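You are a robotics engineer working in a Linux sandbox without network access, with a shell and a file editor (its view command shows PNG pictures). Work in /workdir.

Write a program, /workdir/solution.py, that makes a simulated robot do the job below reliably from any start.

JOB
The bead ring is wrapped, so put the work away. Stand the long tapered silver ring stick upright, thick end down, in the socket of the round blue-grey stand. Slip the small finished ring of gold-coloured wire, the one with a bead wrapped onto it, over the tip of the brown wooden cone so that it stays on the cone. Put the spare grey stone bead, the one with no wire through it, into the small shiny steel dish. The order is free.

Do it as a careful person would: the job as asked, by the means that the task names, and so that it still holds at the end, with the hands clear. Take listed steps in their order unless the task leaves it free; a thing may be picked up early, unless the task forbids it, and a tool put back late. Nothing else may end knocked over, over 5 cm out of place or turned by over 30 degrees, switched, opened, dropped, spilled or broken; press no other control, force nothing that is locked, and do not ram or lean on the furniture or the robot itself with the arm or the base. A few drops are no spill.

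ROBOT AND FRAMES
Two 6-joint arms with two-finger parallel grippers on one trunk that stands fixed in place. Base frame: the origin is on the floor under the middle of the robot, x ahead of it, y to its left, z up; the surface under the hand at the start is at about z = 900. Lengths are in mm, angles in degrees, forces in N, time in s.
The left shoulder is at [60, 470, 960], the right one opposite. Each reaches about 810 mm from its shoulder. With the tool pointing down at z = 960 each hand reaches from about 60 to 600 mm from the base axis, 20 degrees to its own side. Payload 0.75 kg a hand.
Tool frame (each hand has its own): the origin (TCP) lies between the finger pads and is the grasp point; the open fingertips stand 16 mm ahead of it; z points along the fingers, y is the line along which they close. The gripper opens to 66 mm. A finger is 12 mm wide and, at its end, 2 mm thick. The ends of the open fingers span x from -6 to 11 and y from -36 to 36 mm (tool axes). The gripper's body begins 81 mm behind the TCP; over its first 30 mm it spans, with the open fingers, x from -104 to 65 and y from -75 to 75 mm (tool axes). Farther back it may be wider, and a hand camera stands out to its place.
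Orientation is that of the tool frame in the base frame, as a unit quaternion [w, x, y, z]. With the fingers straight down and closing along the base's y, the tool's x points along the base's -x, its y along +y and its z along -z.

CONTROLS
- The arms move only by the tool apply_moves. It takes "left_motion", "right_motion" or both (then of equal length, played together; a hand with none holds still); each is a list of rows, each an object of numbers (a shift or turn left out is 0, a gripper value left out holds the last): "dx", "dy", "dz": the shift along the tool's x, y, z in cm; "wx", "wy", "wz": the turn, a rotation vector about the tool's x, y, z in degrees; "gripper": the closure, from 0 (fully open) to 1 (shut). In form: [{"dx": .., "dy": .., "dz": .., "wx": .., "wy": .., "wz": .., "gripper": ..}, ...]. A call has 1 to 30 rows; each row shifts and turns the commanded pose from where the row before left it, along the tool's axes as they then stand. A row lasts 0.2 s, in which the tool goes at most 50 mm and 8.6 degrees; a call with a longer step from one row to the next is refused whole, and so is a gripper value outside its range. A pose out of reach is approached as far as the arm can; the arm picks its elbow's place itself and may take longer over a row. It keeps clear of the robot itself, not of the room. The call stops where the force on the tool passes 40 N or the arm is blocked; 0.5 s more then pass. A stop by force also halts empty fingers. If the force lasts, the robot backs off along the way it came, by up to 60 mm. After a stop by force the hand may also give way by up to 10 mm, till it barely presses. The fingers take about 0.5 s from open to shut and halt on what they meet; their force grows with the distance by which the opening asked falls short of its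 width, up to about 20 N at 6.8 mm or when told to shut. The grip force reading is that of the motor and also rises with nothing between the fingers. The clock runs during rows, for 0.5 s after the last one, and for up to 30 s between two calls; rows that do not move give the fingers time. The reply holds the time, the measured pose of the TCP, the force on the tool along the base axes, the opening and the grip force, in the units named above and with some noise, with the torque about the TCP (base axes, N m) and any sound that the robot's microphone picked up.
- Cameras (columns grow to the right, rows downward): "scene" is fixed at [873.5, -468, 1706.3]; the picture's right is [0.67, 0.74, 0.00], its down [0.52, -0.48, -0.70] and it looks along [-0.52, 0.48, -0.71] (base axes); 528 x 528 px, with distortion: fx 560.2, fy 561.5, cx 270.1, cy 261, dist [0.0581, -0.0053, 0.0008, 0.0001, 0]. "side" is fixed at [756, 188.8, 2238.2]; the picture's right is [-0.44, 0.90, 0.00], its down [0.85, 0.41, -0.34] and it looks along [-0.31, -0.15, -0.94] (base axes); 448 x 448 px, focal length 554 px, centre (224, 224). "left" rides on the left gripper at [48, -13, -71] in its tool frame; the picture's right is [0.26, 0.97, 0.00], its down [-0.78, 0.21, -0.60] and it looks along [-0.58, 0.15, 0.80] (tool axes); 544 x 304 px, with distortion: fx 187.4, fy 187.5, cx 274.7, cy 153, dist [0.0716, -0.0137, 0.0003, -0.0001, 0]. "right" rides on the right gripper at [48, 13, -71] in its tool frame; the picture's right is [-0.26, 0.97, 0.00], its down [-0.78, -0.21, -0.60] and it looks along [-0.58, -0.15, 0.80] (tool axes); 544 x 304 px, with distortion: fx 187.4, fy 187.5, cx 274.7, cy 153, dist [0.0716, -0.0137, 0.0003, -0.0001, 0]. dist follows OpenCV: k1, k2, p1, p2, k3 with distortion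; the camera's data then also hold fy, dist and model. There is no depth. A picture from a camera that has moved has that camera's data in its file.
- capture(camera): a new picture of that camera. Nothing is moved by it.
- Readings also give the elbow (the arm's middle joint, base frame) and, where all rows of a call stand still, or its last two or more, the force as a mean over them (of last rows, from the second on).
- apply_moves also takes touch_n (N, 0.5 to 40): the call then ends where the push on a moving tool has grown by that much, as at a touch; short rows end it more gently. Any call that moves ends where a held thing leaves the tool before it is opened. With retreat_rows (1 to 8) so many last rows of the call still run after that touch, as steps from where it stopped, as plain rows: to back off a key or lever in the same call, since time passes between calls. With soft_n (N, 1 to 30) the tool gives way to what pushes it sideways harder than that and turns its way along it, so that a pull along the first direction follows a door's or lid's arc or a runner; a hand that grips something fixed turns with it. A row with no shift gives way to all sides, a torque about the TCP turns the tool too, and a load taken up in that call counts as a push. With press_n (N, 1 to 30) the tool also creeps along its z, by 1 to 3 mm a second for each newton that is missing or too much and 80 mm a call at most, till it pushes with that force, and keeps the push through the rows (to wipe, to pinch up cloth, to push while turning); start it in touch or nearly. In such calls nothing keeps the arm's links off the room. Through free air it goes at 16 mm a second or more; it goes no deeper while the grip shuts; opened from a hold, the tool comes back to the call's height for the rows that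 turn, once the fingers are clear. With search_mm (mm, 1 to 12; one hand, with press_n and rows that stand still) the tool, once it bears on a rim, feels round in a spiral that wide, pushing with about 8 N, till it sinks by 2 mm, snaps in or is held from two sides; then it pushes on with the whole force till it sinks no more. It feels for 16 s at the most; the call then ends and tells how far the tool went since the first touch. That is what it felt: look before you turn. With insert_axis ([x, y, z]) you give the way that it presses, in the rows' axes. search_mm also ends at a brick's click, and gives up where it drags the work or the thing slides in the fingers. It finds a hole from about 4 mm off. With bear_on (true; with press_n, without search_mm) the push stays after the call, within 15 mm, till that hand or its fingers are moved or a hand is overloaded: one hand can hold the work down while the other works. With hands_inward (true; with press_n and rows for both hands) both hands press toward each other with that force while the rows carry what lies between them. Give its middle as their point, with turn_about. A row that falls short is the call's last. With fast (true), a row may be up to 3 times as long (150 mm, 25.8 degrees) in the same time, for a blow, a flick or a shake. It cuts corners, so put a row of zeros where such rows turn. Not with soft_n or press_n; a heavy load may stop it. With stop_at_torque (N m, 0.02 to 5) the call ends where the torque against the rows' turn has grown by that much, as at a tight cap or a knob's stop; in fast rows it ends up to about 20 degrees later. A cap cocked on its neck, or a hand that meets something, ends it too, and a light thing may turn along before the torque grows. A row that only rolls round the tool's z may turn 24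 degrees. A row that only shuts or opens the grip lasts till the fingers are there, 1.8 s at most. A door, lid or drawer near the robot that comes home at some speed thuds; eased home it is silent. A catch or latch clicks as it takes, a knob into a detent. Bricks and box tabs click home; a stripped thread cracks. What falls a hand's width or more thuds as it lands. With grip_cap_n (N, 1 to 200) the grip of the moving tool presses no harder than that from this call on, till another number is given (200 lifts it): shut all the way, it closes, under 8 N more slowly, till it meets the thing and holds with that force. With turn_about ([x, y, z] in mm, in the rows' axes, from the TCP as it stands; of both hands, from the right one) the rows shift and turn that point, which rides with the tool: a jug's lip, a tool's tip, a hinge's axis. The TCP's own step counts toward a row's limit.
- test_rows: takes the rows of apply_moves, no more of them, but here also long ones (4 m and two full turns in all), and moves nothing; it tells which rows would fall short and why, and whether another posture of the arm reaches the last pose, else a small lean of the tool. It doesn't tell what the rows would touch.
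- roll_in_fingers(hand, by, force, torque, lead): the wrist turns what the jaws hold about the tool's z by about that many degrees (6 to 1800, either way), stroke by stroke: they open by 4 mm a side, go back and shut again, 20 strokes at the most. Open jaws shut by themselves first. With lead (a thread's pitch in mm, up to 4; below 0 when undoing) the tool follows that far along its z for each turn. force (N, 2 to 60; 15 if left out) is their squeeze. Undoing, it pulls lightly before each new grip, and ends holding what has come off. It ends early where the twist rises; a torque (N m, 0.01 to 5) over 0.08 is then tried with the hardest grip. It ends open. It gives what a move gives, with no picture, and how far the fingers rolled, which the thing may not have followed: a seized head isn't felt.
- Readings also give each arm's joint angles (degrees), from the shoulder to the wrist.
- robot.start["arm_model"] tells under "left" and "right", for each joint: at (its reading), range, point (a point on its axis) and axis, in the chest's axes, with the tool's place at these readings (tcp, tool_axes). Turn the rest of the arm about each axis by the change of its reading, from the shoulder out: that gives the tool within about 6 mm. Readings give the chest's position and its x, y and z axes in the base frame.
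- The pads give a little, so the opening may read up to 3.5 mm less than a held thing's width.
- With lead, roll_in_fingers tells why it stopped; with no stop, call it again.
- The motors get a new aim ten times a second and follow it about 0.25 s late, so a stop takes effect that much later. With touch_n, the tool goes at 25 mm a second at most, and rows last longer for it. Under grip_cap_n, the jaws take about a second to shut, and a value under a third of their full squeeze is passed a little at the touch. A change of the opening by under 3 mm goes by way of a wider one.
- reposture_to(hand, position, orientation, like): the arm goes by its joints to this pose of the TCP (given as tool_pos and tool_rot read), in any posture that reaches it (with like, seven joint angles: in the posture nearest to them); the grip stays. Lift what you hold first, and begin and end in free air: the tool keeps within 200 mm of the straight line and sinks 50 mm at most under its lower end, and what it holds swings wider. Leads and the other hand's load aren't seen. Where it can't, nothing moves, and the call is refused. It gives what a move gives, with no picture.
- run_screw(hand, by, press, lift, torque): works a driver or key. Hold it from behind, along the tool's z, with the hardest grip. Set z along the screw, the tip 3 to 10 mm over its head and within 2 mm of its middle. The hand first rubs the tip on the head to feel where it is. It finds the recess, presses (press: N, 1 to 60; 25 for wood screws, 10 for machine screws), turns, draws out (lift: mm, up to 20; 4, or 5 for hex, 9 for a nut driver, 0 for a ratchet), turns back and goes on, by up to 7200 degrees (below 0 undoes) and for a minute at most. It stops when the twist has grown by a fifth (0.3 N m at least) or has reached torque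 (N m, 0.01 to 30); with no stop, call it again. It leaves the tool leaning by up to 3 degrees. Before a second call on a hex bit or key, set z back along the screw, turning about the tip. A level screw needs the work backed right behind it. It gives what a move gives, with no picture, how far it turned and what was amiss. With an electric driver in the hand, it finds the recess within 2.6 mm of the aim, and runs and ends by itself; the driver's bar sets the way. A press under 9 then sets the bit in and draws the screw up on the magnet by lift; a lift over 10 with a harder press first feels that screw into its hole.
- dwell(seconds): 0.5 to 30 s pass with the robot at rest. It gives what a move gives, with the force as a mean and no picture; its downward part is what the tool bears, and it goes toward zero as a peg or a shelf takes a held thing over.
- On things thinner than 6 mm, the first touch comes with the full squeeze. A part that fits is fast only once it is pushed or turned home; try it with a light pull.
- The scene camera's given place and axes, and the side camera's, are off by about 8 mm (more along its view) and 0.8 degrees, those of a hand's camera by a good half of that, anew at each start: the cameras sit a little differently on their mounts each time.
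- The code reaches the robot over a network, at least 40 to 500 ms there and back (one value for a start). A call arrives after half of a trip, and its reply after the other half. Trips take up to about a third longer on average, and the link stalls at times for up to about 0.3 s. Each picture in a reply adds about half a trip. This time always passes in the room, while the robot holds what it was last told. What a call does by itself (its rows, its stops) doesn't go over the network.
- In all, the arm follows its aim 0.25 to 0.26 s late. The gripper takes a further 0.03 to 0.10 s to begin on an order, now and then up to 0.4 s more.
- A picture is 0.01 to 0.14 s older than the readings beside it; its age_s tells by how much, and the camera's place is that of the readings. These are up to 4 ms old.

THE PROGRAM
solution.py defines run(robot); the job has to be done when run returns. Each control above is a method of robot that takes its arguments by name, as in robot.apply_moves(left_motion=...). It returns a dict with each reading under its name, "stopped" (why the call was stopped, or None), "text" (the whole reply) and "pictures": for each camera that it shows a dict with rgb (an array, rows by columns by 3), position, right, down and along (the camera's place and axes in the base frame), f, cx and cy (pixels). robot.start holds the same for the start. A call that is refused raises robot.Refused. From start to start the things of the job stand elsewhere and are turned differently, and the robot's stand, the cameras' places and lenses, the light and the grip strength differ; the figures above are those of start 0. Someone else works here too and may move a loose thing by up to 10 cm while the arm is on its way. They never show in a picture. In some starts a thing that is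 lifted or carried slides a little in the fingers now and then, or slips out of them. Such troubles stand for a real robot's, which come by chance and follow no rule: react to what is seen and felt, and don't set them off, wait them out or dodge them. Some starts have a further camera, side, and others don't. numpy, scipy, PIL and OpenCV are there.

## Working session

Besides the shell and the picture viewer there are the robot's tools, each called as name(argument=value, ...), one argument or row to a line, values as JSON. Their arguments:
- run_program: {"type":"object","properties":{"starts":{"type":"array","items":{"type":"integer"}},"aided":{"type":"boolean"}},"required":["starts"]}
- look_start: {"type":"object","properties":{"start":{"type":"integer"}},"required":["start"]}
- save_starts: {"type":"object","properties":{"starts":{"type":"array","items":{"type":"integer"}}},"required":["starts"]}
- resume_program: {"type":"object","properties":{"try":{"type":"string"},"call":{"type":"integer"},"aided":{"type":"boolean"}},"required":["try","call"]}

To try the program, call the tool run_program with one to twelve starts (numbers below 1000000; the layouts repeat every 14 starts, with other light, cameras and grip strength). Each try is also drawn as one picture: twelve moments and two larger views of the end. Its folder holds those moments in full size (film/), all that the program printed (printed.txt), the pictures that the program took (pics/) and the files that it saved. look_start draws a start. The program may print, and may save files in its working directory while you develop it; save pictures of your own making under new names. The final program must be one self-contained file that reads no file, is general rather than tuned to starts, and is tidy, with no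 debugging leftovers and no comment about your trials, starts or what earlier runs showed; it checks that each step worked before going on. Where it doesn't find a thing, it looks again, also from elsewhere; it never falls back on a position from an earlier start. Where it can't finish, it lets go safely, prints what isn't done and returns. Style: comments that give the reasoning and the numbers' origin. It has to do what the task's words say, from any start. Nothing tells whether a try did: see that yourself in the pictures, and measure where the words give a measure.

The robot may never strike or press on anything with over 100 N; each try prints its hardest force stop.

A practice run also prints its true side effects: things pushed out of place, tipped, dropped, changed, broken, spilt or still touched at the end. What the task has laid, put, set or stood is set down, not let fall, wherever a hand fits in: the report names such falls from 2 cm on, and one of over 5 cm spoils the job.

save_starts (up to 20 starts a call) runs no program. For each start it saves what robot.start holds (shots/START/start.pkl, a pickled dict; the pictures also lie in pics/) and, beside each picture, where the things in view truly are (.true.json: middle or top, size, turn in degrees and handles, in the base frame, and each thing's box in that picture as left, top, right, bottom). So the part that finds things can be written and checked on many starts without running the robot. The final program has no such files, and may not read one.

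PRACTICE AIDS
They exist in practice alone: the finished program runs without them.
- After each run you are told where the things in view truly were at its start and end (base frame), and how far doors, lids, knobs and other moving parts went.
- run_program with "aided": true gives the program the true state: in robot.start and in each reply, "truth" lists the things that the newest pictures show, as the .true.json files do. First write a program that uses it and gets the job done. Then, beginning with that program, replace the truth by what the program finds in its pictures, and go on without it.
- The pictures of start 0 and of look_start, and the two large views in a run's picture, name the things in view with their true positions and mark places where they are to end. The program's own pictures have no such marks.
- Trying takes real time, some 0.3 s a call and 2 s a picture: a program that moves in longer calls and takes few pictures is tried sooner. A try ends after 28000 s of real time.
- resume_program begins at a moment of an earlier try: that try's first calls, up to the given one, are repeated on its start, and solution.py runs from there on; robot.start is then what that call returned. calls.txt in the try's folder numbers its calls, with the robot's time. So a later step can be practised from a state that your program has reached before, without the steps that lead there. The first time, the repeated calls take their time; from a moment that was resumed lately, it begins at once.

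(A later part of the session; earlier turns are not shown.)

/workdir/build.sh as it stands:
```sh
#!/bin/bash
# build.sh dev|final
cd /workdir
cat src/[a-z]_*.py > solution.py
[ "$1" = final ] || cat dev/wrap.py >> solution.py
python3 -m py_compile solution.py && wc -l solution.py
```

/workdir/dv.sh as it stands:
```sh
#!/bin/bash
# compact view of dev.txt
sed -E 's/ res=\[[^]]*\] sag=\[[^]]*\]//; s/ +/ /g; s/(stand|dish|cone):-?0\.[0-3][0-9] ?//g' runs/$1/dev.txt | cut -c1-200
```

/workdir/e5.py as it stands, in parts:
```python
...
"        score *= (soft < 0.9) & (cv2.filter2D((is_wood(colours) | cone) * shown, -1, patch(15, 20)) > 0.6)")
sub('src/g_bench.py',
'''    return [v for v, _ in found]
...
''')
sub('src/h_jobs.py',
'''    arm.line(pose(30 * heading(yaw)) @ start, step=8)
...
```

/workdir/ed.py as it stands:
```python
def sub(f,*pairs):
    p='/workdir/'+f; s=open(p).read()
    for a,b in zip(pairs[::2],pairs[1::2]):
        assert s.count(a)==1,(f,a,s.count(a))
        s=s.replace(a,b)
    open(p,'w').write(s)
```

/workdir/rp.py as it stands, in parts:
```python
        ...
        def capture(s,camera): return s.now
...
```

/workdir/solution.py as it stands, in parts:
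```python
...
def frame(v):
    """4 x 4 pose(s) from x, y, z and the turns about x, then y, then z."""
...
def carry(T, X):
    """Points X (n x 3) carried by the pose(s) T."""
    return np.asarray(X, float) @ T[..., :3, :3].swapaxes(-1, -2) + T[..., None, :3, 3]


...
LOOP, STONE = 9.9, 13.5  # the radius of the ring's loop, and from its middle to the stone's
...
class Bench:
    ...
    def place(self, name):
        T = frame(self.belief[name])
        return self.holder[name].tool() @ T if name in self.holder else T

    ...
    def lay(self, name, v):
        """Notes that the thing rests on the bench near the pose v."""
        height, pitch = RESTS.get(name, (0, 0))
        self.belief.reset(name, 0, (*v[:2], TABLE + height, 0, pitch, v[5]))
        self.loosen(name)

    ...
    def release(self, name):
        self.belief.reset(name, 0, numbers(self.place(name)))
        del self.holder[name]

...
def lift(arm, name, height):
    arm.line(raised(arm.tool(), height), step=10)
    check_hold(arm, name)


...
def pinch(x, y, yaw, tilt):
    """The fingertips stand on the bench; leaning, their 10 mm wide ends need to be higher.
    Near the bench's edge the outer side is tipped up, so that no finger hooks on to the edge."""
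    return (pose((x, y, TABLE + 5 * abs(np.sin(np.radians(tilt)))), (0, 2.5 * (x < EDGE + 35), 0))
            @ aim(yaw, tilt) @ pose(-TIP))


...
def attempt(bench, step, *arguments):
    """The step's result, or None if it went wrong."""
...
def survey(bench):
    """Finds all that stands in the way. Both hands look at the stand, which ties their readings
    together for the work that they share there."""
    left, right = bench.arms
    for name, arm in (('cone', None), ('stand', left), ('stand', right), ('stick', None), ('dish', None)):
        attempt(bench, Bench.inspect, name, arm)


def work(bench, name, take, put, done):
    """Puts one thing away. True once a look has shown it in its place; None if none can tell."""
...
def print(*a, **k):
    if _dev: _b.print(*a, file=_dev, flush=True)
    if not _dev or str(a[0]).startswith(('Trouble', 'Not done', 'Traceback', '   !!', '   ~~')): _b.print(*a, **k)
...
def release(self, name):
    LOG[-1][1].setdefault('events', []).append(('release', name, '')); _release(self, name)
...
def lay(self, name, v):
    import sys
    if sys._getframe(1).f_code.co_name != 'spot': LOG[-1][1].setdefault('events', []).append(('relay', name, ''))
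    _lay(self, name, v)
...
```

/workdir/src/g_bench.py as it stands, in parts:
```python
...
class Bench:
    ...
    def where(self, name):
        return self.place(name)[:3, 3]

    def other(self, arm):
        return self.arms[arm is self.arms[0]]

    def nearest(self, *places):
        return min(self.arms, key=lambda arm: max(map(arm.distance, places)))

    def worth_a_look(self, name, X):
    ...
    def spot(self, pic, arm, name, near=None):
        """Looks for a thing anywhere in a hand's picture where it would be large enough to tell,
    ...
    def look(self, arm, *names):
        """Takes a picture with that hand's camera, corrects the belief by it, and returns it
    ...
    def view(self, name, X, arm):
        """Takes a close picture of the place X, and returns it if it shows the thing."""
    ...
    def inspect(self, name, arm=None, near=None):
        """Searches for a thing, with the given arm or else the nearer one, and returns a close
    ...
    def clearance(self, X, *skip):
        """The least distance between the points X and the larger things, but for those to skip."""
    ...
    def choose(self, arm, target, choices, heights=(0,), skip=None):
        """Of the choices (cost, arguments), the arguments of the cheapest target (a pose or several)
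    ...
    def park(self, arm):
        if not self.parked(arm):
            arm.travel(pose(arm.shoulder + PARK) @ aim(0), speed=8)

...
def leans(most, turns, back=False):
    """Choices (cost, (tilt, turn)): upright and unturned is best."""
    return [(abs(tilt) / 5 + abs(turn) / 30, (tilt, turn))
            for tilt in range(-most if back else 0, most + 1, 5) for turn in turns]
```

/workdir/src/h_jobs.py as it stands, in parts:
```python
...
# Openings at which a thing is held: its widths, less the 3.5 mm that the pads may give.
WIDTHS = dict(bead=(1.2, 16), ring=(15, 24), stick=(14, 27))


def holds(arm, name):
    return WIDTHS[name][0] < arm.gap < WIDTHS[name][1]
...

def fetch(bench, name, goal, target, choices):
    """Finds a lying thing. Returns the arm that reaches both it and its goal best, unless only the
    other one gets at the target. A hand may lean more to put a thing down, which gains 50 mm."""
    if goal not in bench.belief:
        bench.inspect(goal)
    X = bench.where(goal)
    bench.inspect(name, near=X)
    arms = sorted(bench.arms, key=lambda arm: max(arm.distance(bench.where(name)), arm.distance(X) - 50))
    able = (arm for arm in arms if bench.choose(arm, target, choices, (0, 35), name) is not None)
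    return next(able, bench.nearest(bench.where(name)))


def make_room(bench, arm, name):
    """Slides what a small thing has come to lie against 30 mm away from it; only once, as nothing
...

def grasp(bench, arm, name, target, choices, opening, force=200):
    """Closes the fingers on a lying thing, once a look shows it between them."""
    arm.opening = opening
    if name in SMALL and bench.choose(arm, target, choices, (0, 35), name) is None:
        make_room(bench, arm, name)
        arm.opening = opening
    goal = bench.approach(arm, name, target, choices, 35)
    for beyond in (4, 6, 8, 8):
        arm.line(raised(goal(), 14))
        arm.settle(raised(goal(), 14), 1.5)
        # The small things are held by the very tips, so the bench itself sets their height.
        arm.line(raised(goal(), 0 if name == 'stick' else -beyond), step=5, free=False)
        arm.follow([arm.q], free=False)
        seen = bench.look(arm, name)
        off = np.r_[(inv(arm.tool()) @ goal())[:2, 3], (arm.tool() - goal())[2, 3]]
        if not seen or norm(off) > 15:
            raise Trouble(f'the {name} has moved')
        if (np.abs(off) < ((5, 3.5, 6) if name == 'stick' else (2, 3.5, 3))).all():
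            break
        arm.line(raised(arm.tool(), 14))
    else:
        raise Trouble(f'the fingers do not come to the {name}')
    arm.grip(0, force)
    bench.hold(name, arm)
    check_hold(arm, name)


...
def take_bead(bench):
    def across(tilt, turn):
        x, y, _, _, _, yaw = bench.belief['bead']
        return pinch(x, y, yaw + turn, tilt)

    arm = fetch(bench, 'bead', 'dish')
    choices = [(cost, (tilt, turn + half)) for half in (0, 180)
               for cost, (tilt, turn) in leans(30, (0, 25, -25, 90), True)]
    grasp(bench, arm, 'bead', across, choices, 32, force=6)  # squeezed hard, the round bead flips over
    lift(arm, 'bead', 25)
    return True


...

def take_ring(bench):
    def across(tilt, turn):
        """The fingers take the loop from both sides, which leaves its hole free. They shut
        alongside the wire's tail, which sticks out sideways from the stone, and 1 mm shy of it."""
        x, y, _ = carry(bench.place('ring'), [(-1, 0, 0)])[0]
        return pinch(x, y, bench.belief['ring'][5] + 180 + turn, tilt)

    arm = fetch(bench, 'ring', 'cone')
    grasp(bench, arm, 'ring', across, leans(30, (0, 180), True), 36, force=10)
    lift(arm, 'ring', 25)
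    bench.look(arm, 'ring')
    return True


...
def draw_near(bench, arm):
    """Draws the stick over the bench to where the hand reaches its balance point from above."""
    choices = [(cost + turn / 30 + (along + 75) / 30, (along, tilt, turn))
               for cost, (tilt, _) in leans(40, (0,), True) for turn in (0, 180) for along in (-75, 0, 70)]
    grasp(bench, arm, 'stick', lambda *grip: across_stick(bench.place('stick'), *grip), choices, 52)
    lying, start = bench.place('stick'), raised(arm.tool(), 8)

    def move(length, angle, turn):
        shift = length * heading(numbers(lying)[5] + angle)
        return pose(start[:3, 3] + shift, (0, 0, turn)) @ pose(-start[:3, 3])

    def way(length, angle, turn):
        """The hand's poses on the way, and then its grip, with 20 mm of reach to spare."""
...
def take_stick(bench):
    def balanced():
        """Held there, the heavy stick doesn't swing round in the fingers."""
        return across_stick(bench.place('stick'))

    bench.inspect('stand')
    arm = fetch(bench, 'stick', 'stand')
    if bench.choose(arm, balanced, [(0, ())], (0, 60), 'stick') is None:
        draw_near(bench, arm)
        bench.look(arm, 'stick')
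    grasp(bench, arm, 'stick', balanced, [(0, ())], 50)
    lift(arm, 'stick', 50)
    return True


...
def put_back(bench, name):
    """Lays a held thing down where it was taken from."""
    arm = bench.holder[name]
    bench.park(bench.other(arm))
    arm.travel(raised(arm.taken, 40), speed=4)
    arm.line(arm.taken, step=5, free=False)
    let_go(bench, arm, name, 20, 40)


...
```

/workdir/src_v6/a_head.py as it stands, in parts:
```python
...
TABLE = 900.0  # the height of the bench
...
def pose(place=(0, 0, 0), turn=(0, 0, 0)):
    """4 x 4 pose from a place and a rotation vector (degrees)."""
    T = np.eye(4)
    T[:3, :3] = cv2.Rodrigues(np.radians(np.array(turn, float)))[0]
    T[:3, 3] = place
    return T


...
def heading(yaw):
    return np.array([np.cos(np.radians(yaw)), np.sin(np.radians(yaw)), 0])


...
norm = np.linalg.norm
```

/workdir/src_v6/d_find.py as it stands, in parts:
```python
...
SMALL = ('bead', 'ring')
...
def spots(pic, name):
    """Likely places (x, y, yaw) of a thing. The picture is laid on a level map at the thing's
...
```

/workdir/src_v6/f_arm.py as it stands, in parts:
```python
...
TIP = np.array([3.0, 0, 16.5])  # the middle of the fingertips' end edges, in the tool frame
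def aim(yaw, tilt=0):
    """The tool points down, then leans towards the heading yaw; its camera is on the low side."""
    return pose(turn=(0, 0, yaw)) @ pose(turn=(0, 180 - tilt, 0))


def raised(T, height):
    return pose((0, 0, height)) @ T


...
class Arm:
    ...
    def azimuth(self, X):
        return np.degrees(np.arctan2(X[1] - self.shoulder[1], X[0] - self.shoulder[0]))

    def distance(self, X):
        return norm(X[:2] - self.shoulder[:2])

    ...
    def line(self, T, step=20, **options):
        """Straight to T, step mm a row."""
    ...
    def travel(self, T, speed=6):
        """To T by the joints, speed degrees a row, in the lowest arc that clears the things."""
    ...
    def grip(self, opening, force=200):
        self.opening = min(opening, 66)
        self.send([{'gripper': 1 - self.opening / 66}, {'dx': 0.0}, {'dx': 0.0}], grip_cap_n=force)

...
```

```bash
cd /workdir && python3 - <<'E'
from ed import sub
sub('src/g_bench.py', '''    def nearest(self, *places):
        return min(self.arms, key=lambda arm: max(map(arm.distance, places)))
''','''    def nearest(self, X):
        return min(self.arms, key=lambda arm: arm.distance(X))
''')
sub('src/h_jobs.py',
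'''WIDTHS = dict(bead=(1.2, 16), ring=(15, 24), stick=(14, 27))
''','''WIDTHS = dict(bead=(1.2, 16), ring=(15, 24), stick=(14, 27))
OPENINGS = dict(bead=32, ring=36, stick=50)  # before the grip: 7 to 12 mm to spare on either side
FORCES = dict(bead=6, ring=10, stick=200)    # squeezed harder, the round bead flips over
''',
'''    arms = sorted(bench.arms, key=lambda arm: max(arm.distance(bench.where(name)), arm.distance(X) - 50))
    able = (arm for arm in arms if bench.choose(arm, target, choices, (0, 35), name) is not None)
    return next(able, bench.nearest(bench.where(name)))
''','''    for arm in sorted(bench.arms, key=lambda arm: max(arm.distance(bench.where(name)), arm.distance(X) - 50)):
        if gets_at(bench, arm, name, target, choices):
            return arm
    return bench.nearest(bench.where(name))
''',
'''def fetch(bench, name, goal, target, choices):
''','''def gets_at(bench, arm, name, target, choices):
    arm.opening = OPENINGS[name]
    return bench.choose(arm, target, choices, (0, 35), name) is not None


def fetch(bench, name, goal, target, choices):
''',
'''def grasp(bench, arm, name, target, choices, opening, force=200):
    """Closes the fingers on a lying thing, once a look shows it between them."""
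    arm.opening = opening
    if name in SMALL and bench.choose(arm, target, choices, (0, 35), name) is None:
        make_room(bench, arm, name)
        arm.opening = opening
''','''def grasp(bench, arm, name, target, choices):
    """Closes the fingers on a lying thing, once a look shows it between them."""
    if name in SMALL and not gets_at(bench, arm, name, target, choices):
        make_room(bench, arm, name)
    arm.opening = OPENINGS[name]
''',
'''    arm.grip(0, force)
''','''    arm.grip(0, FORCES[name])
''',
'''    arm = fetch(bench, 'bead', 'dish')
    choices = [(cost, (tilt, turn + half)) for half in (0, 180)
               for cost, (tilt, turn) in leans(30, (0, 25, -25, 90), True)]
    grasp(bench, arm, 'bead', across, choices, 32, force=6)  # squeezed hard, the round bead flips over
''','''    choices = [(cost, (tilt, turn + half)) for half in (0, 180)
               for cost, (tilt, turn) in leans(30, (0, 25, -25, 90), True)]
    arm = fetch(bench, 'bead', 'dish', across, choices)
    grasp(bench, arm, 'bead', across, choices)
''',
'''def take_ring(bench):
''','''def lay_flat(bench):
    """A fallen ring may stand on its stone, where it shows as a mere speck. A fingertip then
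    strokes over it at half its height, from another side each time, till it lies flat."""
    def stroke(tilt, turn, way):
        tool = aim(arm.azimuth(X) + turn, tilt) @ pose(-TIP)
        return [raised(pose(X + along * heading(way)), 13) @ tool for along in (-25, 20)]

    X = np.r_[bench.where('ring')[:2], TABLE]
    for way in (0, 90, 45):
        arm, specks = bench.nearest(X), []
        for shift in ((0, 0), (-50, 0), (0, 50), (0, -50), (50, 0)):
            if bench.view('ring', X[:2] + shift, arm):
                return
            specks += [np.r_[spot[:2], TABLE] for spot in spots(bench.look(arm), 'ring')]
        # Only what lies on the bench keeps its place from one picture to the next.
        specks = [S for S in specks if norm(S - X) < 130 and bench.clearance(S) > 10]
        alike = max(([T for T in specks if norm(S - T) < 8] for S in specks), key=len, default=[])
        if len(alike) < 2:
            return
        X, arm.opening = np.mean(alike, axis=0), 4
        choices = [(cost, (*lean, way + half)) for cost, lean in leans(30, (0, 45, -45)) for half in (0, 180)]
        choice = bench.choose(arm, stroke, choices, (0, 35), 'ring')
        if choice is not None:
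            start, end = stroke(*choice)
            arm.travel(raised(start, 35))
            for T in (start, end, raised(end, 35)):
                arm.line(T, step=6, free=False)


def take_ring(bench):
''',
'''    arm = fetch(bench, 'ring', 'cone')
    grasp(bench, arm, 'ring', across, leans(30, (0, 180), True), 36, force=10)
''','''    if 'ring' in bench.belief:
        lay_flat(bench)
    choices = leans(30, (0, 180), True)
    arm = fetch(bench, 'ring', 'cone', across, choices)
    grasp(bench, arm, 'ring', across, choices)
''',
'''*grip), choices, 52)''','''*grip), choices)''',
'''    bench.inspect('stand')
    arm = fetch(bench, 'stick', 'stand')
    if bench.choose(arm, balanced, [(0, ())], (0, 60), 'stick') is None:
        draw_near(bench, arm)
        bench.look(arm, 'stick')
    grasp(bench, arm, 'stick', balanced, [(0, ())], 50)
''','''    bench.inspect('stand')
    choices = [(0, ())]
    arm = fetch(bench, 'stick', 'stand', balanced, choices)
    if bench.choose(arm, balanced, choices, (0, 60), 'stick') is None:
        draw_near(bench, arm)
        bench.look(arm, 'stick')
    grasp(bench, arm, 'stick', balanced, choices)
''',
'''    """Lays a held thing down where it was taken from."""
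    arm = bench.holder[name]
    bench.park(bench.other(arm))
    arm.travel(raised(arm.taken, 40), speed=4)
    arm.line(arm.taken, step=5, free=False)
''','''    """Lays a held thing down as it lay: the stick where it was taken from, a small thing on a free
    spot between the shoulders, so that the other hand can carry on if this one falls short."""
    def moved(x, y, turn):
        return pose((x, y, 0), (0, 0, turn)) @ pose(arm.taken[:3, 3] * (-1, -1, 0)) @ arm.taken

    arm = bench.holder[name]
    choices = [(abs(y) / 4 + x / 10 - min(bench.clearance((x, y, TABLE)), 70) + abs(turn) / 30, (x, y, turn))
               for x in range(280, 441, 40) for y in range(-120, 121, 30) for turn in range(-90, 91, 45)]
    choice = name in SMALL and bench.choose(arm, moved, choices, (0, 40), name)
    T = moved(*choice) if choice else arm.taken
    bench.park(bench.other(arm))
    arm.travel(raised(T, 40), speed=4)
    arm.line(T, step=5, free=False)
''')
E
./build.sh dev
```

```text
1591 solution.py
```

run_program(
  starts=[62,66],
  aided=true,
)

```text
start 62: the program ran to its end; ended at 307 s after 112 calls; force stops 0; side effects: none; picture: runs/021_start62/film.png
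truly, at the start (base frame, mm): stone bead middle [382.0, -163.0, 903.0], turned 133.0 degrees; weighing dish middle [473.0, -393.0, 915.0], turned -168.0 degrees; wrapped bead ring middle [386.0, 133.0, 904.0], turned -111.0 degrees; ring cone middle [481.0, -12.0, 939.0], turned -1.0 degrees; ring stick middle [645.0, -161.0, 910.0], turned -90.0 degrees; ring stick stand socket top [360.0, -20.0, 912.0], turned -90.0 degrees; ring stick stand middle [360.0, -20.0, 930.0], turned -90.0 degrees
truly, at the end (base frame, mm): stone bead middle [474.0, -393.0, 907.0], turned -169.0 degrees; weighing dish middle [473.0, -393.0, 915.0], turned -168.0 degrees; wrapped bead ring middle [479.0, -9.0, 944.0], turned 132.0 degrees; ring cone middle [481.0, -12.0, 939.0], turned -1.0 degrees; ring stick middle [360.0, -20.0, 1057.0], turned -41.0 degrees; ring stick stand socket top [360.0, -20.0, 912.0], turned -90.0 degrees
truly, parts that move: rings drawer slides from 0 (shut) to 340 (open) mm: 0 at the start, 0 to 0 on the way, 0 at the end; chain-nose pliers handle turns from 34 (shut) to 0 (open) degrees: 34 at the start, 34 to 34 on the way, 34 at the end; wire nippers handle turns from 20 (shut) to 0 (open) degrees: 20 at the start, 20 to 20 on the way, 20 at the end

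start 66: the program ran to its end; ended at 367 s after 123 calls; force stops 0; side effects: none; picture: runs/021_start66/film.png
truly, at the start (base frame, mm): stone bead middle [360.0, -69.0, 903.0], turned -169.0 degrees; weighing dish middle [460.0, -332.0, 915.0], turned -102.0 degrees; wrapped bead ring middle [245.0, 267.0, 904.0], turned 84.0 degrees; ring cone middle [465.0, 120.0, 939.0], turned -98.0 degrees; ring stick middle [645.0, -61.0, 910.0], turned -90.0 degrees; ring stick stand socket top [360.0, 80.0, 912.0], turned -90.0 degrees; ring stick stand middle [360.0, 80.0, 930.0], turned -90.0 degrees
truly, at the end (base frame, mm): stone bead middle [458.0, -333.0, 907.0], turned -177.0 degrees; weighing dish middle [460.0, -332.0, 915.0], turned -102.0 degrees; wrapped bead ring middle [463.0, 123.0, 942.0], turned 125.0 degrees; ring cone middle [465.0, 120.0, 939.0], turned -98.0 degrees; ring stick middle [360.0, 80.0, 1057.0], turned -37.0 degrees; ring stick stand socket top [360.0, 80.0, 912.0], turned -90.0 degrees; steel bench block middle [630.0, 500.0, 909.0], turned -82.0 degrees; measuring drawer middle [456.0, -595.0, 767.0], slid to 0.0 (shut 0.0, open 340.0); rawhide mallet middle [563.0, 691.0, 919.0], turned 86.0 degrees
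truly, parts that move: measuring drawer slides from 0 (shut) to 340 (open) mm: 0 at the start, 0 to 0 on the way, 0 at the end; chain-nose pliers handle turns from 34 (shut) to 0 (open) degrees: 34 at the start, 34 to 34 on the way, 34 at the end; wire nippers handle turns from 20 (shut) to 0 (open) degrees: 20 at the start, 20 to 20 on the way, 20 at the end
```

```bash
cd /workdir && sed -n 50,62p runs/020_start66/calls.txt | cut -c1-150; echo; ./dv.sh 020_start62 | sed -n 28,60p | cut -c1-150; ls dev; sed -n 28,45p runs/020_start62/calls.txt | cut -c1-100
```

```text
50 161.1 s apply_moves
51 163.8 s apply_moves
52 164.2 s capture
53 169.8 s apply_moves
54 171.9 s apply_moves
55 174.6 s apply_moves
56 178.0 s apply_moves
57 178.5 s capture
58 183.7 s apply_moves
59 189.7 s apply_moves
60 190.2 s capture
61 196.9 s apply_moves
62 202.1 s apply_moves

 LOOK 25 r ('bead',) ok 0.9s bead:0.81 [m0 d0.6 n40 r0.22]
 26 r GRIP (0, 6) gap=10.7 gf=12.0 tip=[ 383.1 -170.7 900.9]
 27 r t=95 line<lift to=[ 385. -173. 942.] err=[-0.4 -1.3 -7. ] f=[ 7. 8. -2.] gap=10.7
 28 r t=100 travel<approach to=[ 475. -400. 969.] err=[-2.2 0. -3. ] f=[ 0. 0. -3.] gap=10.7
 LOOK 29 r ('dish',) ok 0.2s dish:0.74 [m3 d3.1 n53 r0.46]
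 30 r t=103 line<put_bead to=[ 475. -400. 924.] err=[ 0.3 -0.4 5.2] f=[-6. -1. -2.] gap=10.7
 LOOK 31 r ('dish',) ok 0.4s dish:0.61 [m2 d1.4 n47 r0.32]
 32 r GRIP (24.7,) gap=24.5 gf=0.1 tip=[ 472. -401.5 913.6]
 33 r t=108 line<let_go to=[ 475. -401. 974.] err=[-0.4 0.4 -1.3] f=[ 1. 3. -4.] gap=24.5
 34 r t=110 travel<view to=[ 457. -403. 1029.] err=[ 0.5 -1.3 1. ] f=[11. 3. 3.] gap=65.3
 LOOK 35 r ('dish',) ok 0.3s dish:0.99 [m0 d1.4 n72 r0.56]
 FINDS [ 1.86 0.11 0. 0. 0. 33.43] 0.81
 36 r t=115 travel<view to=[ 527. -207. 1029.] err=[ 1.1 -0.5 6.9] f=[3. 1. 3.] gap=65.3
 LOOK 37 r ('ring',) MISS 0.7s 
 38 r t=118 travel<view to=[ 578. -187. 1031.] err=[-0.7 -0.3 2. ] f=[-19. -10. -9.] gap=65.3
 LOOK 39 r ('ring',) MISS 1.0s cone:0.90 [m1 d2.5 n59 r0.20]
 40 r t=123 travel<view to=[ 386. -178. 1031.] err=[ 1.6 -1.4 -4.3] f=[4. 3. 0.] gap=65.3
 LOOK 41 r ('ring',) MISS 2.5s cone:0.93 [m0 d2.0 n86 r0.24] dish:0.78 [m0 d0.5 n22 r0.68]
 42 r t=129 travel<park to=[ 300. -470. 1151.] err=[-1.7 -1.1 0.1] f=[2. 1. 2.] gap=65.3
 43 l t=134 travel<view to=[ 388. 131. 1030.] err=[-2.1 -1.5 1.4] f=[-10. 10. -8.] gap=66.1
 LOOK 44 l ('ring',) ok 1.6s cone:0.86 [m0 d1.4 n83 r0.24] ring*:0.78 [m0 d0.3 n50 r0.56]
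 45 l t=140 travel<park to=[ 300. 470. 1150.] err=[ 0.1 3.3 -1.1] f=[-1. 2. -0.] gap=66.1
Trouble: the right arm cannot get at the ring
 46 r t=145 travel<view to=[ 499. -109. 1031.] err=[-2.1 2.4 1.5] f=[ 0. -2. -0.] gap=65.3
 LOOK 47 r ('cone',) ok 0.4s cone:0.88 [m0 d1.4 n76 r0.25]
 FINDS [ 1.33 0.54 6.67 0. 0. 32.34] 0.05
 FINDS [ 1.72 -2.04 -4.04 -6.24 2.03 0. ] 0.03
 48 r t=150 travel<park to=[ 300. -470. 1151.] err=[-0.7 -0.8 -0.7] f=[-1. 0. -4.] gap=65.3
 49 l t=156 travel<view to=[ 485. 0. 1031.] err=[-5.2 -6.5 0.1] f=[ 10. -12. 7.] gap=66.1
 LOOK 50 l ('cone',) ok 0.4s cone:0.84 [m1 d3.0 n77 r0.25]
 FINDS [ 1.48 1.81 -4.06 0. 0. -67.94] -0.3
 FINDS [-2.18 -1.8 -0.03 11.15 9.54 0. ] -0.04
 51 l t=161 travel<park to=[ 300. 470. 1150.] err=[-1. 2.9 -2.2] f=[0. 1. 1.] gap=66.1
arm2.py
base.py
crowd.py
e1.py
e2.py
e3.py
e4.py
kin.py
m1.py
model.py
vis.py
wrap.py
28 99.9 s apply_moves
29 100.0 s capture
30 103.3 s apply_moves
31 103.3 s capture
32 105.3 s apply_moves
33 107.7 s apply_moves
34 110.2 s apply_moves
35 110.2 s capture
36 114.6 s apply_moves
37 114.7 s capture
38 117.9 s apply_moves
39 118.0 s capture
40 122.6 s apply_moves
41 122.7 s capture
42 129.1 s apply_moves
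43 133.8 s apply_moves
44 133.9 s capture
45 139.8 s apply_moves
```

```bash
cd /workdir && cat > dev/resume.py <<'E'


# ================= practice only: begin in the middle of the job
FELL = None
JOBS = ('ring',)
def _run(robot):
    st = robot.start
    print('Trouble-info keys', [k for k in st if k in ('arm_model', 'chest position')], list(st.get('pictures', {})))
    st.setdefault('pictures', {})
    for cam in ('scene', 'side', 'left', 'right'):
        try: st['pictures'][cam] = robot.capture(camera=cam)['pictures'][cam]
        except robot.Refused: pass
    bench = Bench(robot)
    survey(bench)
    if FELL: bench.lay('ring', (*FELL, 0, 0, 0, 0))
    for job, *steps in (('the bead into the dish', 'bead', take_bead, put_bead, bead_in_dish),
                        ('the ring on to the cone', 'ring', take_ring, put_ring, ring_on_cone),
                        ('the stick into its socket', 'stick', take_stick, put_stick, stick_stands)):
        if steps[0] in JOBS and (bench.holder or not work(bench, *steps)):
            print('Not done, or not seen to be:', job)
    for arm in bench.arms:
        attempt(bench, Bench.park, arm)
E
./build.sh dev; cat dev/resume.py >> solution.py; echo "FELL = (370, 164)" >> solution.py
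```

```text
1591 solution.py
```

resume_program(
  try="020_start66",
  call=58,
  aided=true,
)

```text
start 66: the program ran to its end; ended at 310 s after 44 calls; force stops 0; side effects: none; picture: runs/022_start66/film.png
truly, at the start (base frame, mm): stone bead middle [360.0, -69.0, 903.0], turned -169.0 degrees; weighing dish middle [460.0, -332.0, 915.0], turned -102.0 degrees; wrapped bead ring middle [245.0, 267.0, 904.0], turned 84.0 degrees; ring cone middle [465.0, 120.0, 939.0], turned -98.0 degrees; ring stick middle [645.0, -61.0, 910.0], turned -90.0 degrees; ring stick stand socket top [360.0, 80.0, 912.0], turned -90.0 degrees; ring stick stand middle [360.0, 80.0, 930.0], turned -90.0 degrees
truly, at the end (base frame, mm): stone bead middle [457.0, -315.0, 907.0], turned -170.0 degrees; weighing dish middle [460.0, -332.0, 915.0], turned -102.0 degrees; wrapped bead ring middle [468.0, 118.0, 942.0], turned -30.0 degrees; ring cone middle [465.0, 120.0, 939.0], turned -98.0 degrees; ring stick middle [645.0, -61.0, 910.0], turned -90.0 degrees; ring stick stand socket top [360.0, 80.0, 912.0], turned -90.0 degrees; steel bench block middle [630.0, 500.0, 909.0], turned -82.0 degrees; measuring drawer middle [456.0, -595.0, 767.0], slid to 0.0 (shut 0.0, open 340.0); wire tail middle [488.0, 136.0, 937.0], turned -31.0 degrees
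truly, parts that move: measuring drawer slides from 0 (shut) to 340 (open) mm: 0 at the start, 0 to 0 on the way, 0 at the end; rings drawer slides from 0 (shut) to 340 (open) mm: 0 at the start, 0 to 0 on the way, 0 at the end; finishing drawer slides from 0 (shut) to 340 (open) mm: 0 at the start, 0 to 0 on the way, 0 at the end; chain-nose pliers handle turns from 34 (shut) to 0 (open) degrees: 34 at the start, 34 to 34 on the way, 34 at the end; wire nippers handle turns from 20 (shut) to 0 (open) degrees: 20 at the start, 20 to 20 on the way, 20 at the end
Trouble-info keys ['chest position', 'arm_model'] []
```

```bash
cd /workdir && ./dv.sh 022_start66 | sed -n 12,60p | cut -c1-150
```

```text
 14 r t=231 travel<view to=[ 425. -354. 1030.] err=[-1. 0.1 0.7] f=[8. 3. 3.] gap=66.1
 LOOK 15 r ('dish',) ok 1.1s dish:0.97 [m1 d3.7 n71 r0.65]
 16 r t=236 travel<park to=[ 300. -470. 1149.] err=[-3.7 1.5 3.4] f=[2. 1. 2.] gap=66.1
 17 l t=240 travel<view to=[ 359. 175. 1030.] err=[ 1.6 -0.9 -1.6] f=[ 4. -4. 2.] gap=66.1
 LOOK 18 l ('ring',) ok 1.4s stand:0.62 cone:0.91 [m0 d0.8 n79 r0.35] ring:0.03 ring*:0.78 [m0 d2.3 n54 r0.53]
 19 l t=246 travel<view to=[ 420. 62. 1031.] err=[-1.6 0.6 -1.3] f=[-1. 1. 1.] gap=66.1
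 LOOK 20 l ('ring',) ok 0.7s cone:0.89 [m0 d0.2 n69 r0.22] ring:0.83 [m0 d0.3 n53 r0.53]
 22 l t=256 travel<approach to=[441. 35. 952.] err=[ 2.7 -0.6 0.2] f=[ 5. -5. 2.] gap=35.8
 LOOK 23 l ('ring',) ok 1.1s stand:0.59 ring:0.78 [m3 d2.0 n49 r0.57]
 24 l t=260 line<grasp to=[441. 35. 930.] err=[1.1 0.9 1.1] f=[-14. 16. -5.] gap=35.8
 25 l t=263 line<settle to=[441. 35. 931.] err=[-1.6 0.3 -3.6] f=[ 10. -12. 5.] gap=35.8
 26 l t=265 line<settle to=[441. 35. 931.] err=[0.3 0.1 1.2] f=[-14. 15. -5.] gap=35.8
 27 l t=268 line<grasp to=[441. 35. 912.] err=[0.5 0.2 3.8] f=[-4. 5. 1.] gap=35.8
 28 l t=270 grasp<take_ring to=[441. 35. 916.] err=[0. 0.4 0.3] f=[ 10. -13. 7.] gap=35.8
 LOOK 29 l ('ring',) ok 0.9s stand:0.51 cone:0.43 ring:0.59 [m1 d0.9 n37 r0.44]
 30 l GRIP (0, 10) gap=19.7 gf=9.1 tip=[447.6 34.4 901.4]
 31 l t=277 line<lift to=[442. 37. 942.] err=[-0.7 0.2 -6.6] f=[ 12. -13. 3.] gap=19.7
 LOOK 32 l ('ring',) ok 1.9s cone:0.49 ring:0.68 [m3 d2.0 n38 r0.37]
 34 l t=288 travel<approach to=[ 466. 114. 1016.] err=[ 0.1 -1.2 5.6] f=[-11. 11. -7.] gap=19.7
 LOOK 35 l ('cone',) ok 0.4s cone:0.78 [m0 d0.5 n58 r0.25]
 36 l t=292 line<put_ring to=[ 465. 114. 1000.] err=[ 0.2 -0.2 -5.7] f=[-4. 2. -5.] gap=19.7
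 LOOK 37 l ('cone', 'ring') ok 0.6s cone:0.82 [m0 d0.4 n65 r0.21] ring:0.79 [m5 d0.2 n35 r0.67]
 38 l t=297 line<put_ring to=[465. 114. 966.] err=[ 0.8 -0. -1.6] f=[ 14. -12. 2.] gap=19.7
 LOOK 39 l ('cone',) ok 0.3s cone:0.66 [m0 d0.4 n62 r0.40]
 40 l GRIP (35.7,) gap=35.7 gf=0.1 tip=[464.2 115.7 948.1]
 41 l t=302 line<let_go to=[ 465. 115. 1010.] err=[0.4 0.2 5.4] f=[ 9. -8. 6.] gap=35.7
 42 l t=305 travel<view to=[ 446. 131. 1030.] err=[-0.2 0.2 -5.1] f=[-4. 5. -8.] gap=65.6
 LOOK 43 l ('cone',) ok 0.4s cone:0.83 [m0 d0.4 n66 r0.33]
 FINDS [ -0.26 -0.61 -8.45 0. 0. -122.69] 0.27
 FINDS [ 0.94 0.39 -1.01 9.97 10.22 0. ] 0.66
 44 l t=310 travel<park to=[ 300. 470. 1150.] err=[-5.8 -1.1 3.4] f=[-1. 1. 1.] gap=65.6
left mount [ 2.48 -1.85 -8.18 0.16 0.21 -0.27] [0.65 0.59 0.55 0.32 0.33 0.14]
left offsets [-0.42 -0.02 -0.02 3.11 -1.07 -0.11] [0.31 0.29 0.47 0.33 0.43 0.64]
left play [ 0. -0. -0. 0. -0. -0.] [0.12 0.2 0.2 0.35 0.35 0.45]
right mount [ 0.58 3.19 0.79 -0.32 -0.11 0.5 ] [0.59 0.56 0.51 0.33 0.32 0.13]
right offsets [ 0.44 0.06 -0.12 -1.62 0.23 -0.57] [0.34 0.34 0.5 0.51 0.62 1.07]
right play [ 0. -0.01 -0.01 -0.01 -0. -0. ] [0.12 0.2 0.2 0.35 0.35 0.45]
stand [360.64 75.1 900.04 -0. 0. 0. ] [2.32 1.83 0.29 0. 0. 0. ]
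cone [466.42 114.02 900.04 0. 0. 0. ] [2.27 2.29 0.29 0. 0. 0. ]
stick [609.03 -63.29 911.3 0. 1.8 -0.55] [2.96 3.13 0.3 0. 0. 0.92]
dish [ 460.02 -337.23 899.96 -0. -0. -0. ] [3.53 2.86 0.3 0. 0. 0. ]
ring [466.88 114.15 949.86 0.52 -25.32 -33.93] [0. 0. 0. 0. 0. 0.]
CPU 31.418667539
```

```bash
cd /workdir && cat > dev/standup.py <<'E'


# ================= practice only: set the ring down on its stone, then do the ring job
def _run(robot):
    bench = Bench(robot)
    survey(bench)
    def across(tilt, turn):
        x, y, _ = carry(bench.place('ring'), [(-1, 0, 0)])[0]
        return pinch(x, y, bench.belief['ring'][5] + 180 + turn, tilt)
    choices = [(k, (t, 0)) for k, t in enumerate((-35, -30))] + [(k, (t, 180)) for k, t in enumerate((50, 45))]
    arm = fetch(bench, 'ring', 'cone', across, choices)
    grasp(bench, arm, 'ring', across, choices)
    lift(arm, 'ring', 40); bench.look(arm, 'ring')
    held = frame(bench.belief['ring']); X = bench.where('ring')
    stone_dir = held[:3, 0]; s = carry(held, [(STONE, 0, 0)])[0]
    def down(tilt, yaw):
        return pose((X[0], X[1], TABLE + 3)) @ aim(yaw, tilt) @ pose(-s)
    ch = [(100 * (1 + (aim(0, t)[:3, :3] @ stone_dir)[2]), (t, y)) for t in range(-40, 56, 5) for y in range(0, 360, 20)]
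    c = bench.choose(arm, down, ch, (0, 40), 'ring')
    print('Trouble-info', c, down(*c)[:3, :3] @ stone_dir, held[:3, 3])
    arm.travel(raised(down(*c), 40), speed=4); arm.line(raised(down(*c), 10)); arm.line(raised(down(*c), -3), step=3, free=False)
    bench.release('ring'); arm.grip(40); arm.line(arm.tool() @ pose((0, 0, -50)))
    bench.lay('ring', (X[0] + 35, X[1] - 25, 0, 0, 0, 0))
    if not work(bench, 'ring', take_ring, put_ring, ring_on_cone): print('Not done')
    for arm in bench.arms:
        attempt(bench, Bench.park, arm)
E
./build.sh dev; cat dev/standup.py >> solution.py
```

```text
1591 solution.py
```

run_program(
  starts=[56,58,60,65],
  aided=true,
)

```text
start 56: the program ran to its end; ended at 105 s after 30 calls; force stops 0; side effects: none; picture: runs/023_start56/film.png
truly, at the start (base frame, mm): stone bead middle [255.0, -116.0, 903.0], turned -6.0 degrees; weighing dish middle [457.0, -153.0, 915.0], turned 130.0 degrees; wrapped bead ring middle [317.0, 301.0, 904.0], turned -1.0 degrees; ring cone middle [420.0, 323.0, 939.0], turned -112.0 degrees; ring stick middle [645.0, 39.0, 910.0], turned -90.0 degrees; ring stick stand socket top [360.0, 180.0, 912.0], turned -90.0 degrees; ring stick stand middle [360.0, 180.0, 930.0], turned -90.0 degrees
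truly, at the end (base frame, mm): stone bead middle [255.0, -116.0, 903.0], turned -6.0 degrees; weighing dish middle [457.0, -153.0, 915.0], turned 130.0 degrees; wrapped bead ring middle [323.0, 304.0, 904.0], turned 19.0 degrees; ring cone middle [389.0, 273.0, 939.0], turned -114.0 degrees; ring stick middle [645.0, 39.0, 910.0], turned -90.0 degrees; ring stick stand socket top [360.0, 180.0, 912.0], turned -90.0 degrees; wire tail middle [323.0, 331.0, 903.0], turned 21.0 degrees; ring stick stand middle [360.0, 180.0, 930.0], turned -90.0 degrees; bench brush middle [641.0, -512.0, 907.0], turned 5.0 degrees
truly, parts that move: measuring drawer slides from 0 (shut) to 340 (open) mm: 0 at the start, 0 to 0 on the way, 0 at the end
   !! stopped stopped in row 4 (left hand): the held thing left the tool; the commanded pose is now the measured one
Traceback (most recent call last):
  File "solution.py", line 1584, in run
    try: _run(Spy(robot))
         ~~~~^^^^^^^^^^^^
  File "solution.py", line 1604, in _run
    lift(arm, 'ring', 40); bench.look(arm, 'ring')
    ~~~~^^^^^^^^^^^^^^^^^
  File "solution.py", line 1084, in lift
    arm.line(raised(arm.tool(), height), step=10)
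    ~~~~~~~~^^^^^^^^^^^^^^^^^^^^^^^^^^^^^^^^^^^^^
  File "solution.py", line 655, in line
    self.follow(path, **options)
    ~~~~~~~~~~~^^^^^^^^^^^^^^^^^
  File "solution.py", line 1550, in follow
    try: _follow(self, path, **kw)
         ~~~~~~~^^^^^^^^^^^^^^^^^^
  File "solution.py", line 643, in follow
    self.send(rows, **options)
    ~~~~~~~~~^^^^^^^^^^^^^^^^^
  File "solution.py", line 623, in send
    raise Trouble(f"the {self.side} arm stopped: {reply['stopped'] or 'out of reach'}")
<run_path>.Trouble: the left arm stopped: stopped in row 4 (left hand): the held thing left the tool; the commanded pose is now the measured one

start 58: the program ran to its end; ended at 218 s after 78 calls; force stops 0; side effects: none; picture: runs/023_start58/film.png
truly, at the start (base frame, mm): stone bead middle [466.0, -262.0, 903.0], turned 144.0 degrees; weighing dish middle [417.0, -363.0, 915.0], turned 9.0 degrees; wrapped bead ring middle [304.0, 69.0, 904.0], turned 20.0 degrees; ring cone middle [471.0, 121.0, 939.0], turned 177.0 degrees; ring stick middle [645.0, -161.0, 910.0], turned -90.0 degrees; ring stick stand socket top [360.0, -20.0, 912.0], turned -90.0 degrees; rawhide mallet middle [563.0, 591.0, 919.0], turned 86.0 degrees; steel bench block middle [630.0, 400.0, 909.0], turned -82.0 degrees; ring stick stand middle [360.0, -20.0, 930.0], turned -90.0 degrees; green ring box lid middle [720.0, 540.0, 932.0], turned to -0.0 degrees (shut 0.0, open 95.0); ring box middle [720.0, 540.0, 912.0], turned -90.0 degrees
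truly, at the end (base frame, mm): stone bead middle [466.0, -262.0, 903.0], turned 144.0 degrees; weighing dish middle [417.0, -363.0, 915.0], turned 9.0 degrees; wrapped bead ring middle [468.0, 123.0, 942.0], turned 139.0 degrees; ring cone middle [471.0, 121.0, 939.0], turned 177.0 degrees; ring stick middle [645.0, -161.0, 910.0], turned -90.0 degrees; ring stick stand socket top [360.0, -20.0, 912.0], turned -90.0 degrees; rawhide mallet middle [563.0, 591.0, 919.0], turned 86.0 degrees; steel bench block middle [630.0, 400.0, 909.0], turned -82.0 degrees
truly, parts that move: green ring box lid turns from 0 (shut) to 95 (open) degrees: -0 at the start, -0 to -0 on the way, -0 at the end; wire nippers handle turns from 20 (shut) to 0 (open) degrees: 20 at the start, 20 to 20 on the way, 20 at the end
Trouble-info (55, 0) [-0.18  0.   -0.98] [ 3.87  0.25 17.08]

start 60: the program ran to its end; ended at 214 s after 79 calls; force stops 0; side effects: none; picture: runs/023_start60/film.png
truly, at the start (base frame, mm): stone bead middle [428.0, -210.0, 903.0], turned 122.0 degrees; weighing dish middle [300.0, -263.0, 915.0], turned -173.0 degrees; wrapped bead ring middle [369.0, 254.0, 904.0], turned -116.0 degrees; ring cone middle [438.0, 187.0, 939.0], turned 106.0 degrees; ring stick middle [645.0, -111.0, 910.0], turned -90.0 degrees; ring stick stand socket top [360.0, 30.0, 912.0], turned -90.0 degrees; ring stick stand middle [360.0, 30.0, 930.0], turned -90.0 degrees
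truly, at the end (base frame, mm): stone bead middle [428.0, -210.0, 903.0], turned 122.0 degrees; weighing dish middle [300.0, -263.0, 915.0], turned -173.0 degrees; wrapped bead ring middle [435.0, 189.0, 942.0], turned 146.0 degrees; ring cone middle [438.0, 187.0, 939.0], turned 106.0 degrees; ring stick middle [645.0, -111.0, 910.0], turned -90.0 degrees; ring stick stand socket top [360.0, 30.0, 912.0], turned -90.0 degrees; wire tail middle [413.0, 173.0, 938.0], turned 145.0 degrees; steel bench block middle [630.0, 450.0, 909.0], turned -82.0 degrees; rawhide mallet middle [563.0, 641.0, 919.0], turned 86.0 degrees; measuring drawer middle [456.0, -645.0, 767.0], slid to 0.0 (shut 0.0, open 340.0)
truly, parts that move: measuring drawer slides from 0 (shut) to 340 (open) mm: 0 at the start, 0 to 0 on the way, 0 at the end; rings drawer slides from 0 (shut) to 340 (open) mm: 0 at the start, 0 to 0 on the way, 0 at the end; wire nippers handle turns from 20 (shut) to 0 (open) degrees: 20 at the start, 20 to 20 on the way, 20 at the end
Trouble-info (55, 0) [-0.17  0.24 -0.96] [ 4.82  0.58 18.61]

start 65: the program ran to its end; ended at 67 s after 19 calls; force stops 0; side effects: none; picture: runs/023_start65/film.png
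truly, at the start (base frame, mm): stone bead middle [438.0, -281.0, 903.0], turned 134.0 degrees; weighing dish middle [309.0, -332.0, 915.0], turned 85.0 degrees; wrapped bead ring middle [339.0, 165.0, 904.0], turned 167.0 degrees; ring cone middle [467.0, 85.0, 939.0], turned 80.0 degrees; ring stick middle [645.0, -161.0, 910.0], turned -90.0 degrees; ring stick stand socket top [360.0, -20.0, 912.0], turned -90.0 degrees; ring stick stand middle [360.0, -20.0, 930.0], turned -90.0 degrees
truly, at the end (base frame, mm): stone bead middle [438.0, -281.0, 903.0], turned 134.0 degrees; weighing dish middle [309.0, -332.0, 915.0], turned 85.0 degrees; wrapped bead ring middle [339.0, 165.0, 904.0], turned 167.0 degrees; ring cone middle [467.0, 85.0, 939.0], turned 80.0 degrees; ring stick middle [645.0, -161.0, 910.0], turned -90.0 degrees; ring stick stand socket top [360.0, -20.0, 912.0], turned -90.0 degrees; wire tail middle [324.0, 143.0, 903.0], turned 168.0 degrees; ring stick stand middle [360.0, -20.0, 930.0], turned -90.0 degrees; steel bench block middle [630.0, 400.0, 909.0], turned -82.0 degrees
truly, parts that move: wire nippers handle turns from 20 (shut) to 0 (open) degrees: 20 at the start, 20 to 20 on the way, 20 at the end
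Traceback (most recent call last):
  File "solution.py", line 1584, in run
    try: _run(Spy(robot))
         ~~~~^^^^^^^^^^^^
  File "solution.py", line 1603, in _run
    grasp(bench, arm, 'ring', across, choices)
    ~~~~~^^^^^^^^^^^^^^^^^^^^^^^^^^^^^^^^^^^^^
  File "solution.py", line 1062, in grasp
    goal = bench.approach(arm, name, target, choices, 35)
  File "solution.py", line 980, in approach
    raise Trouble(f'the {arm.side} arm cannot get at the {name}')
<run_path>.Trouble: the left arm cannot get at the ring
```

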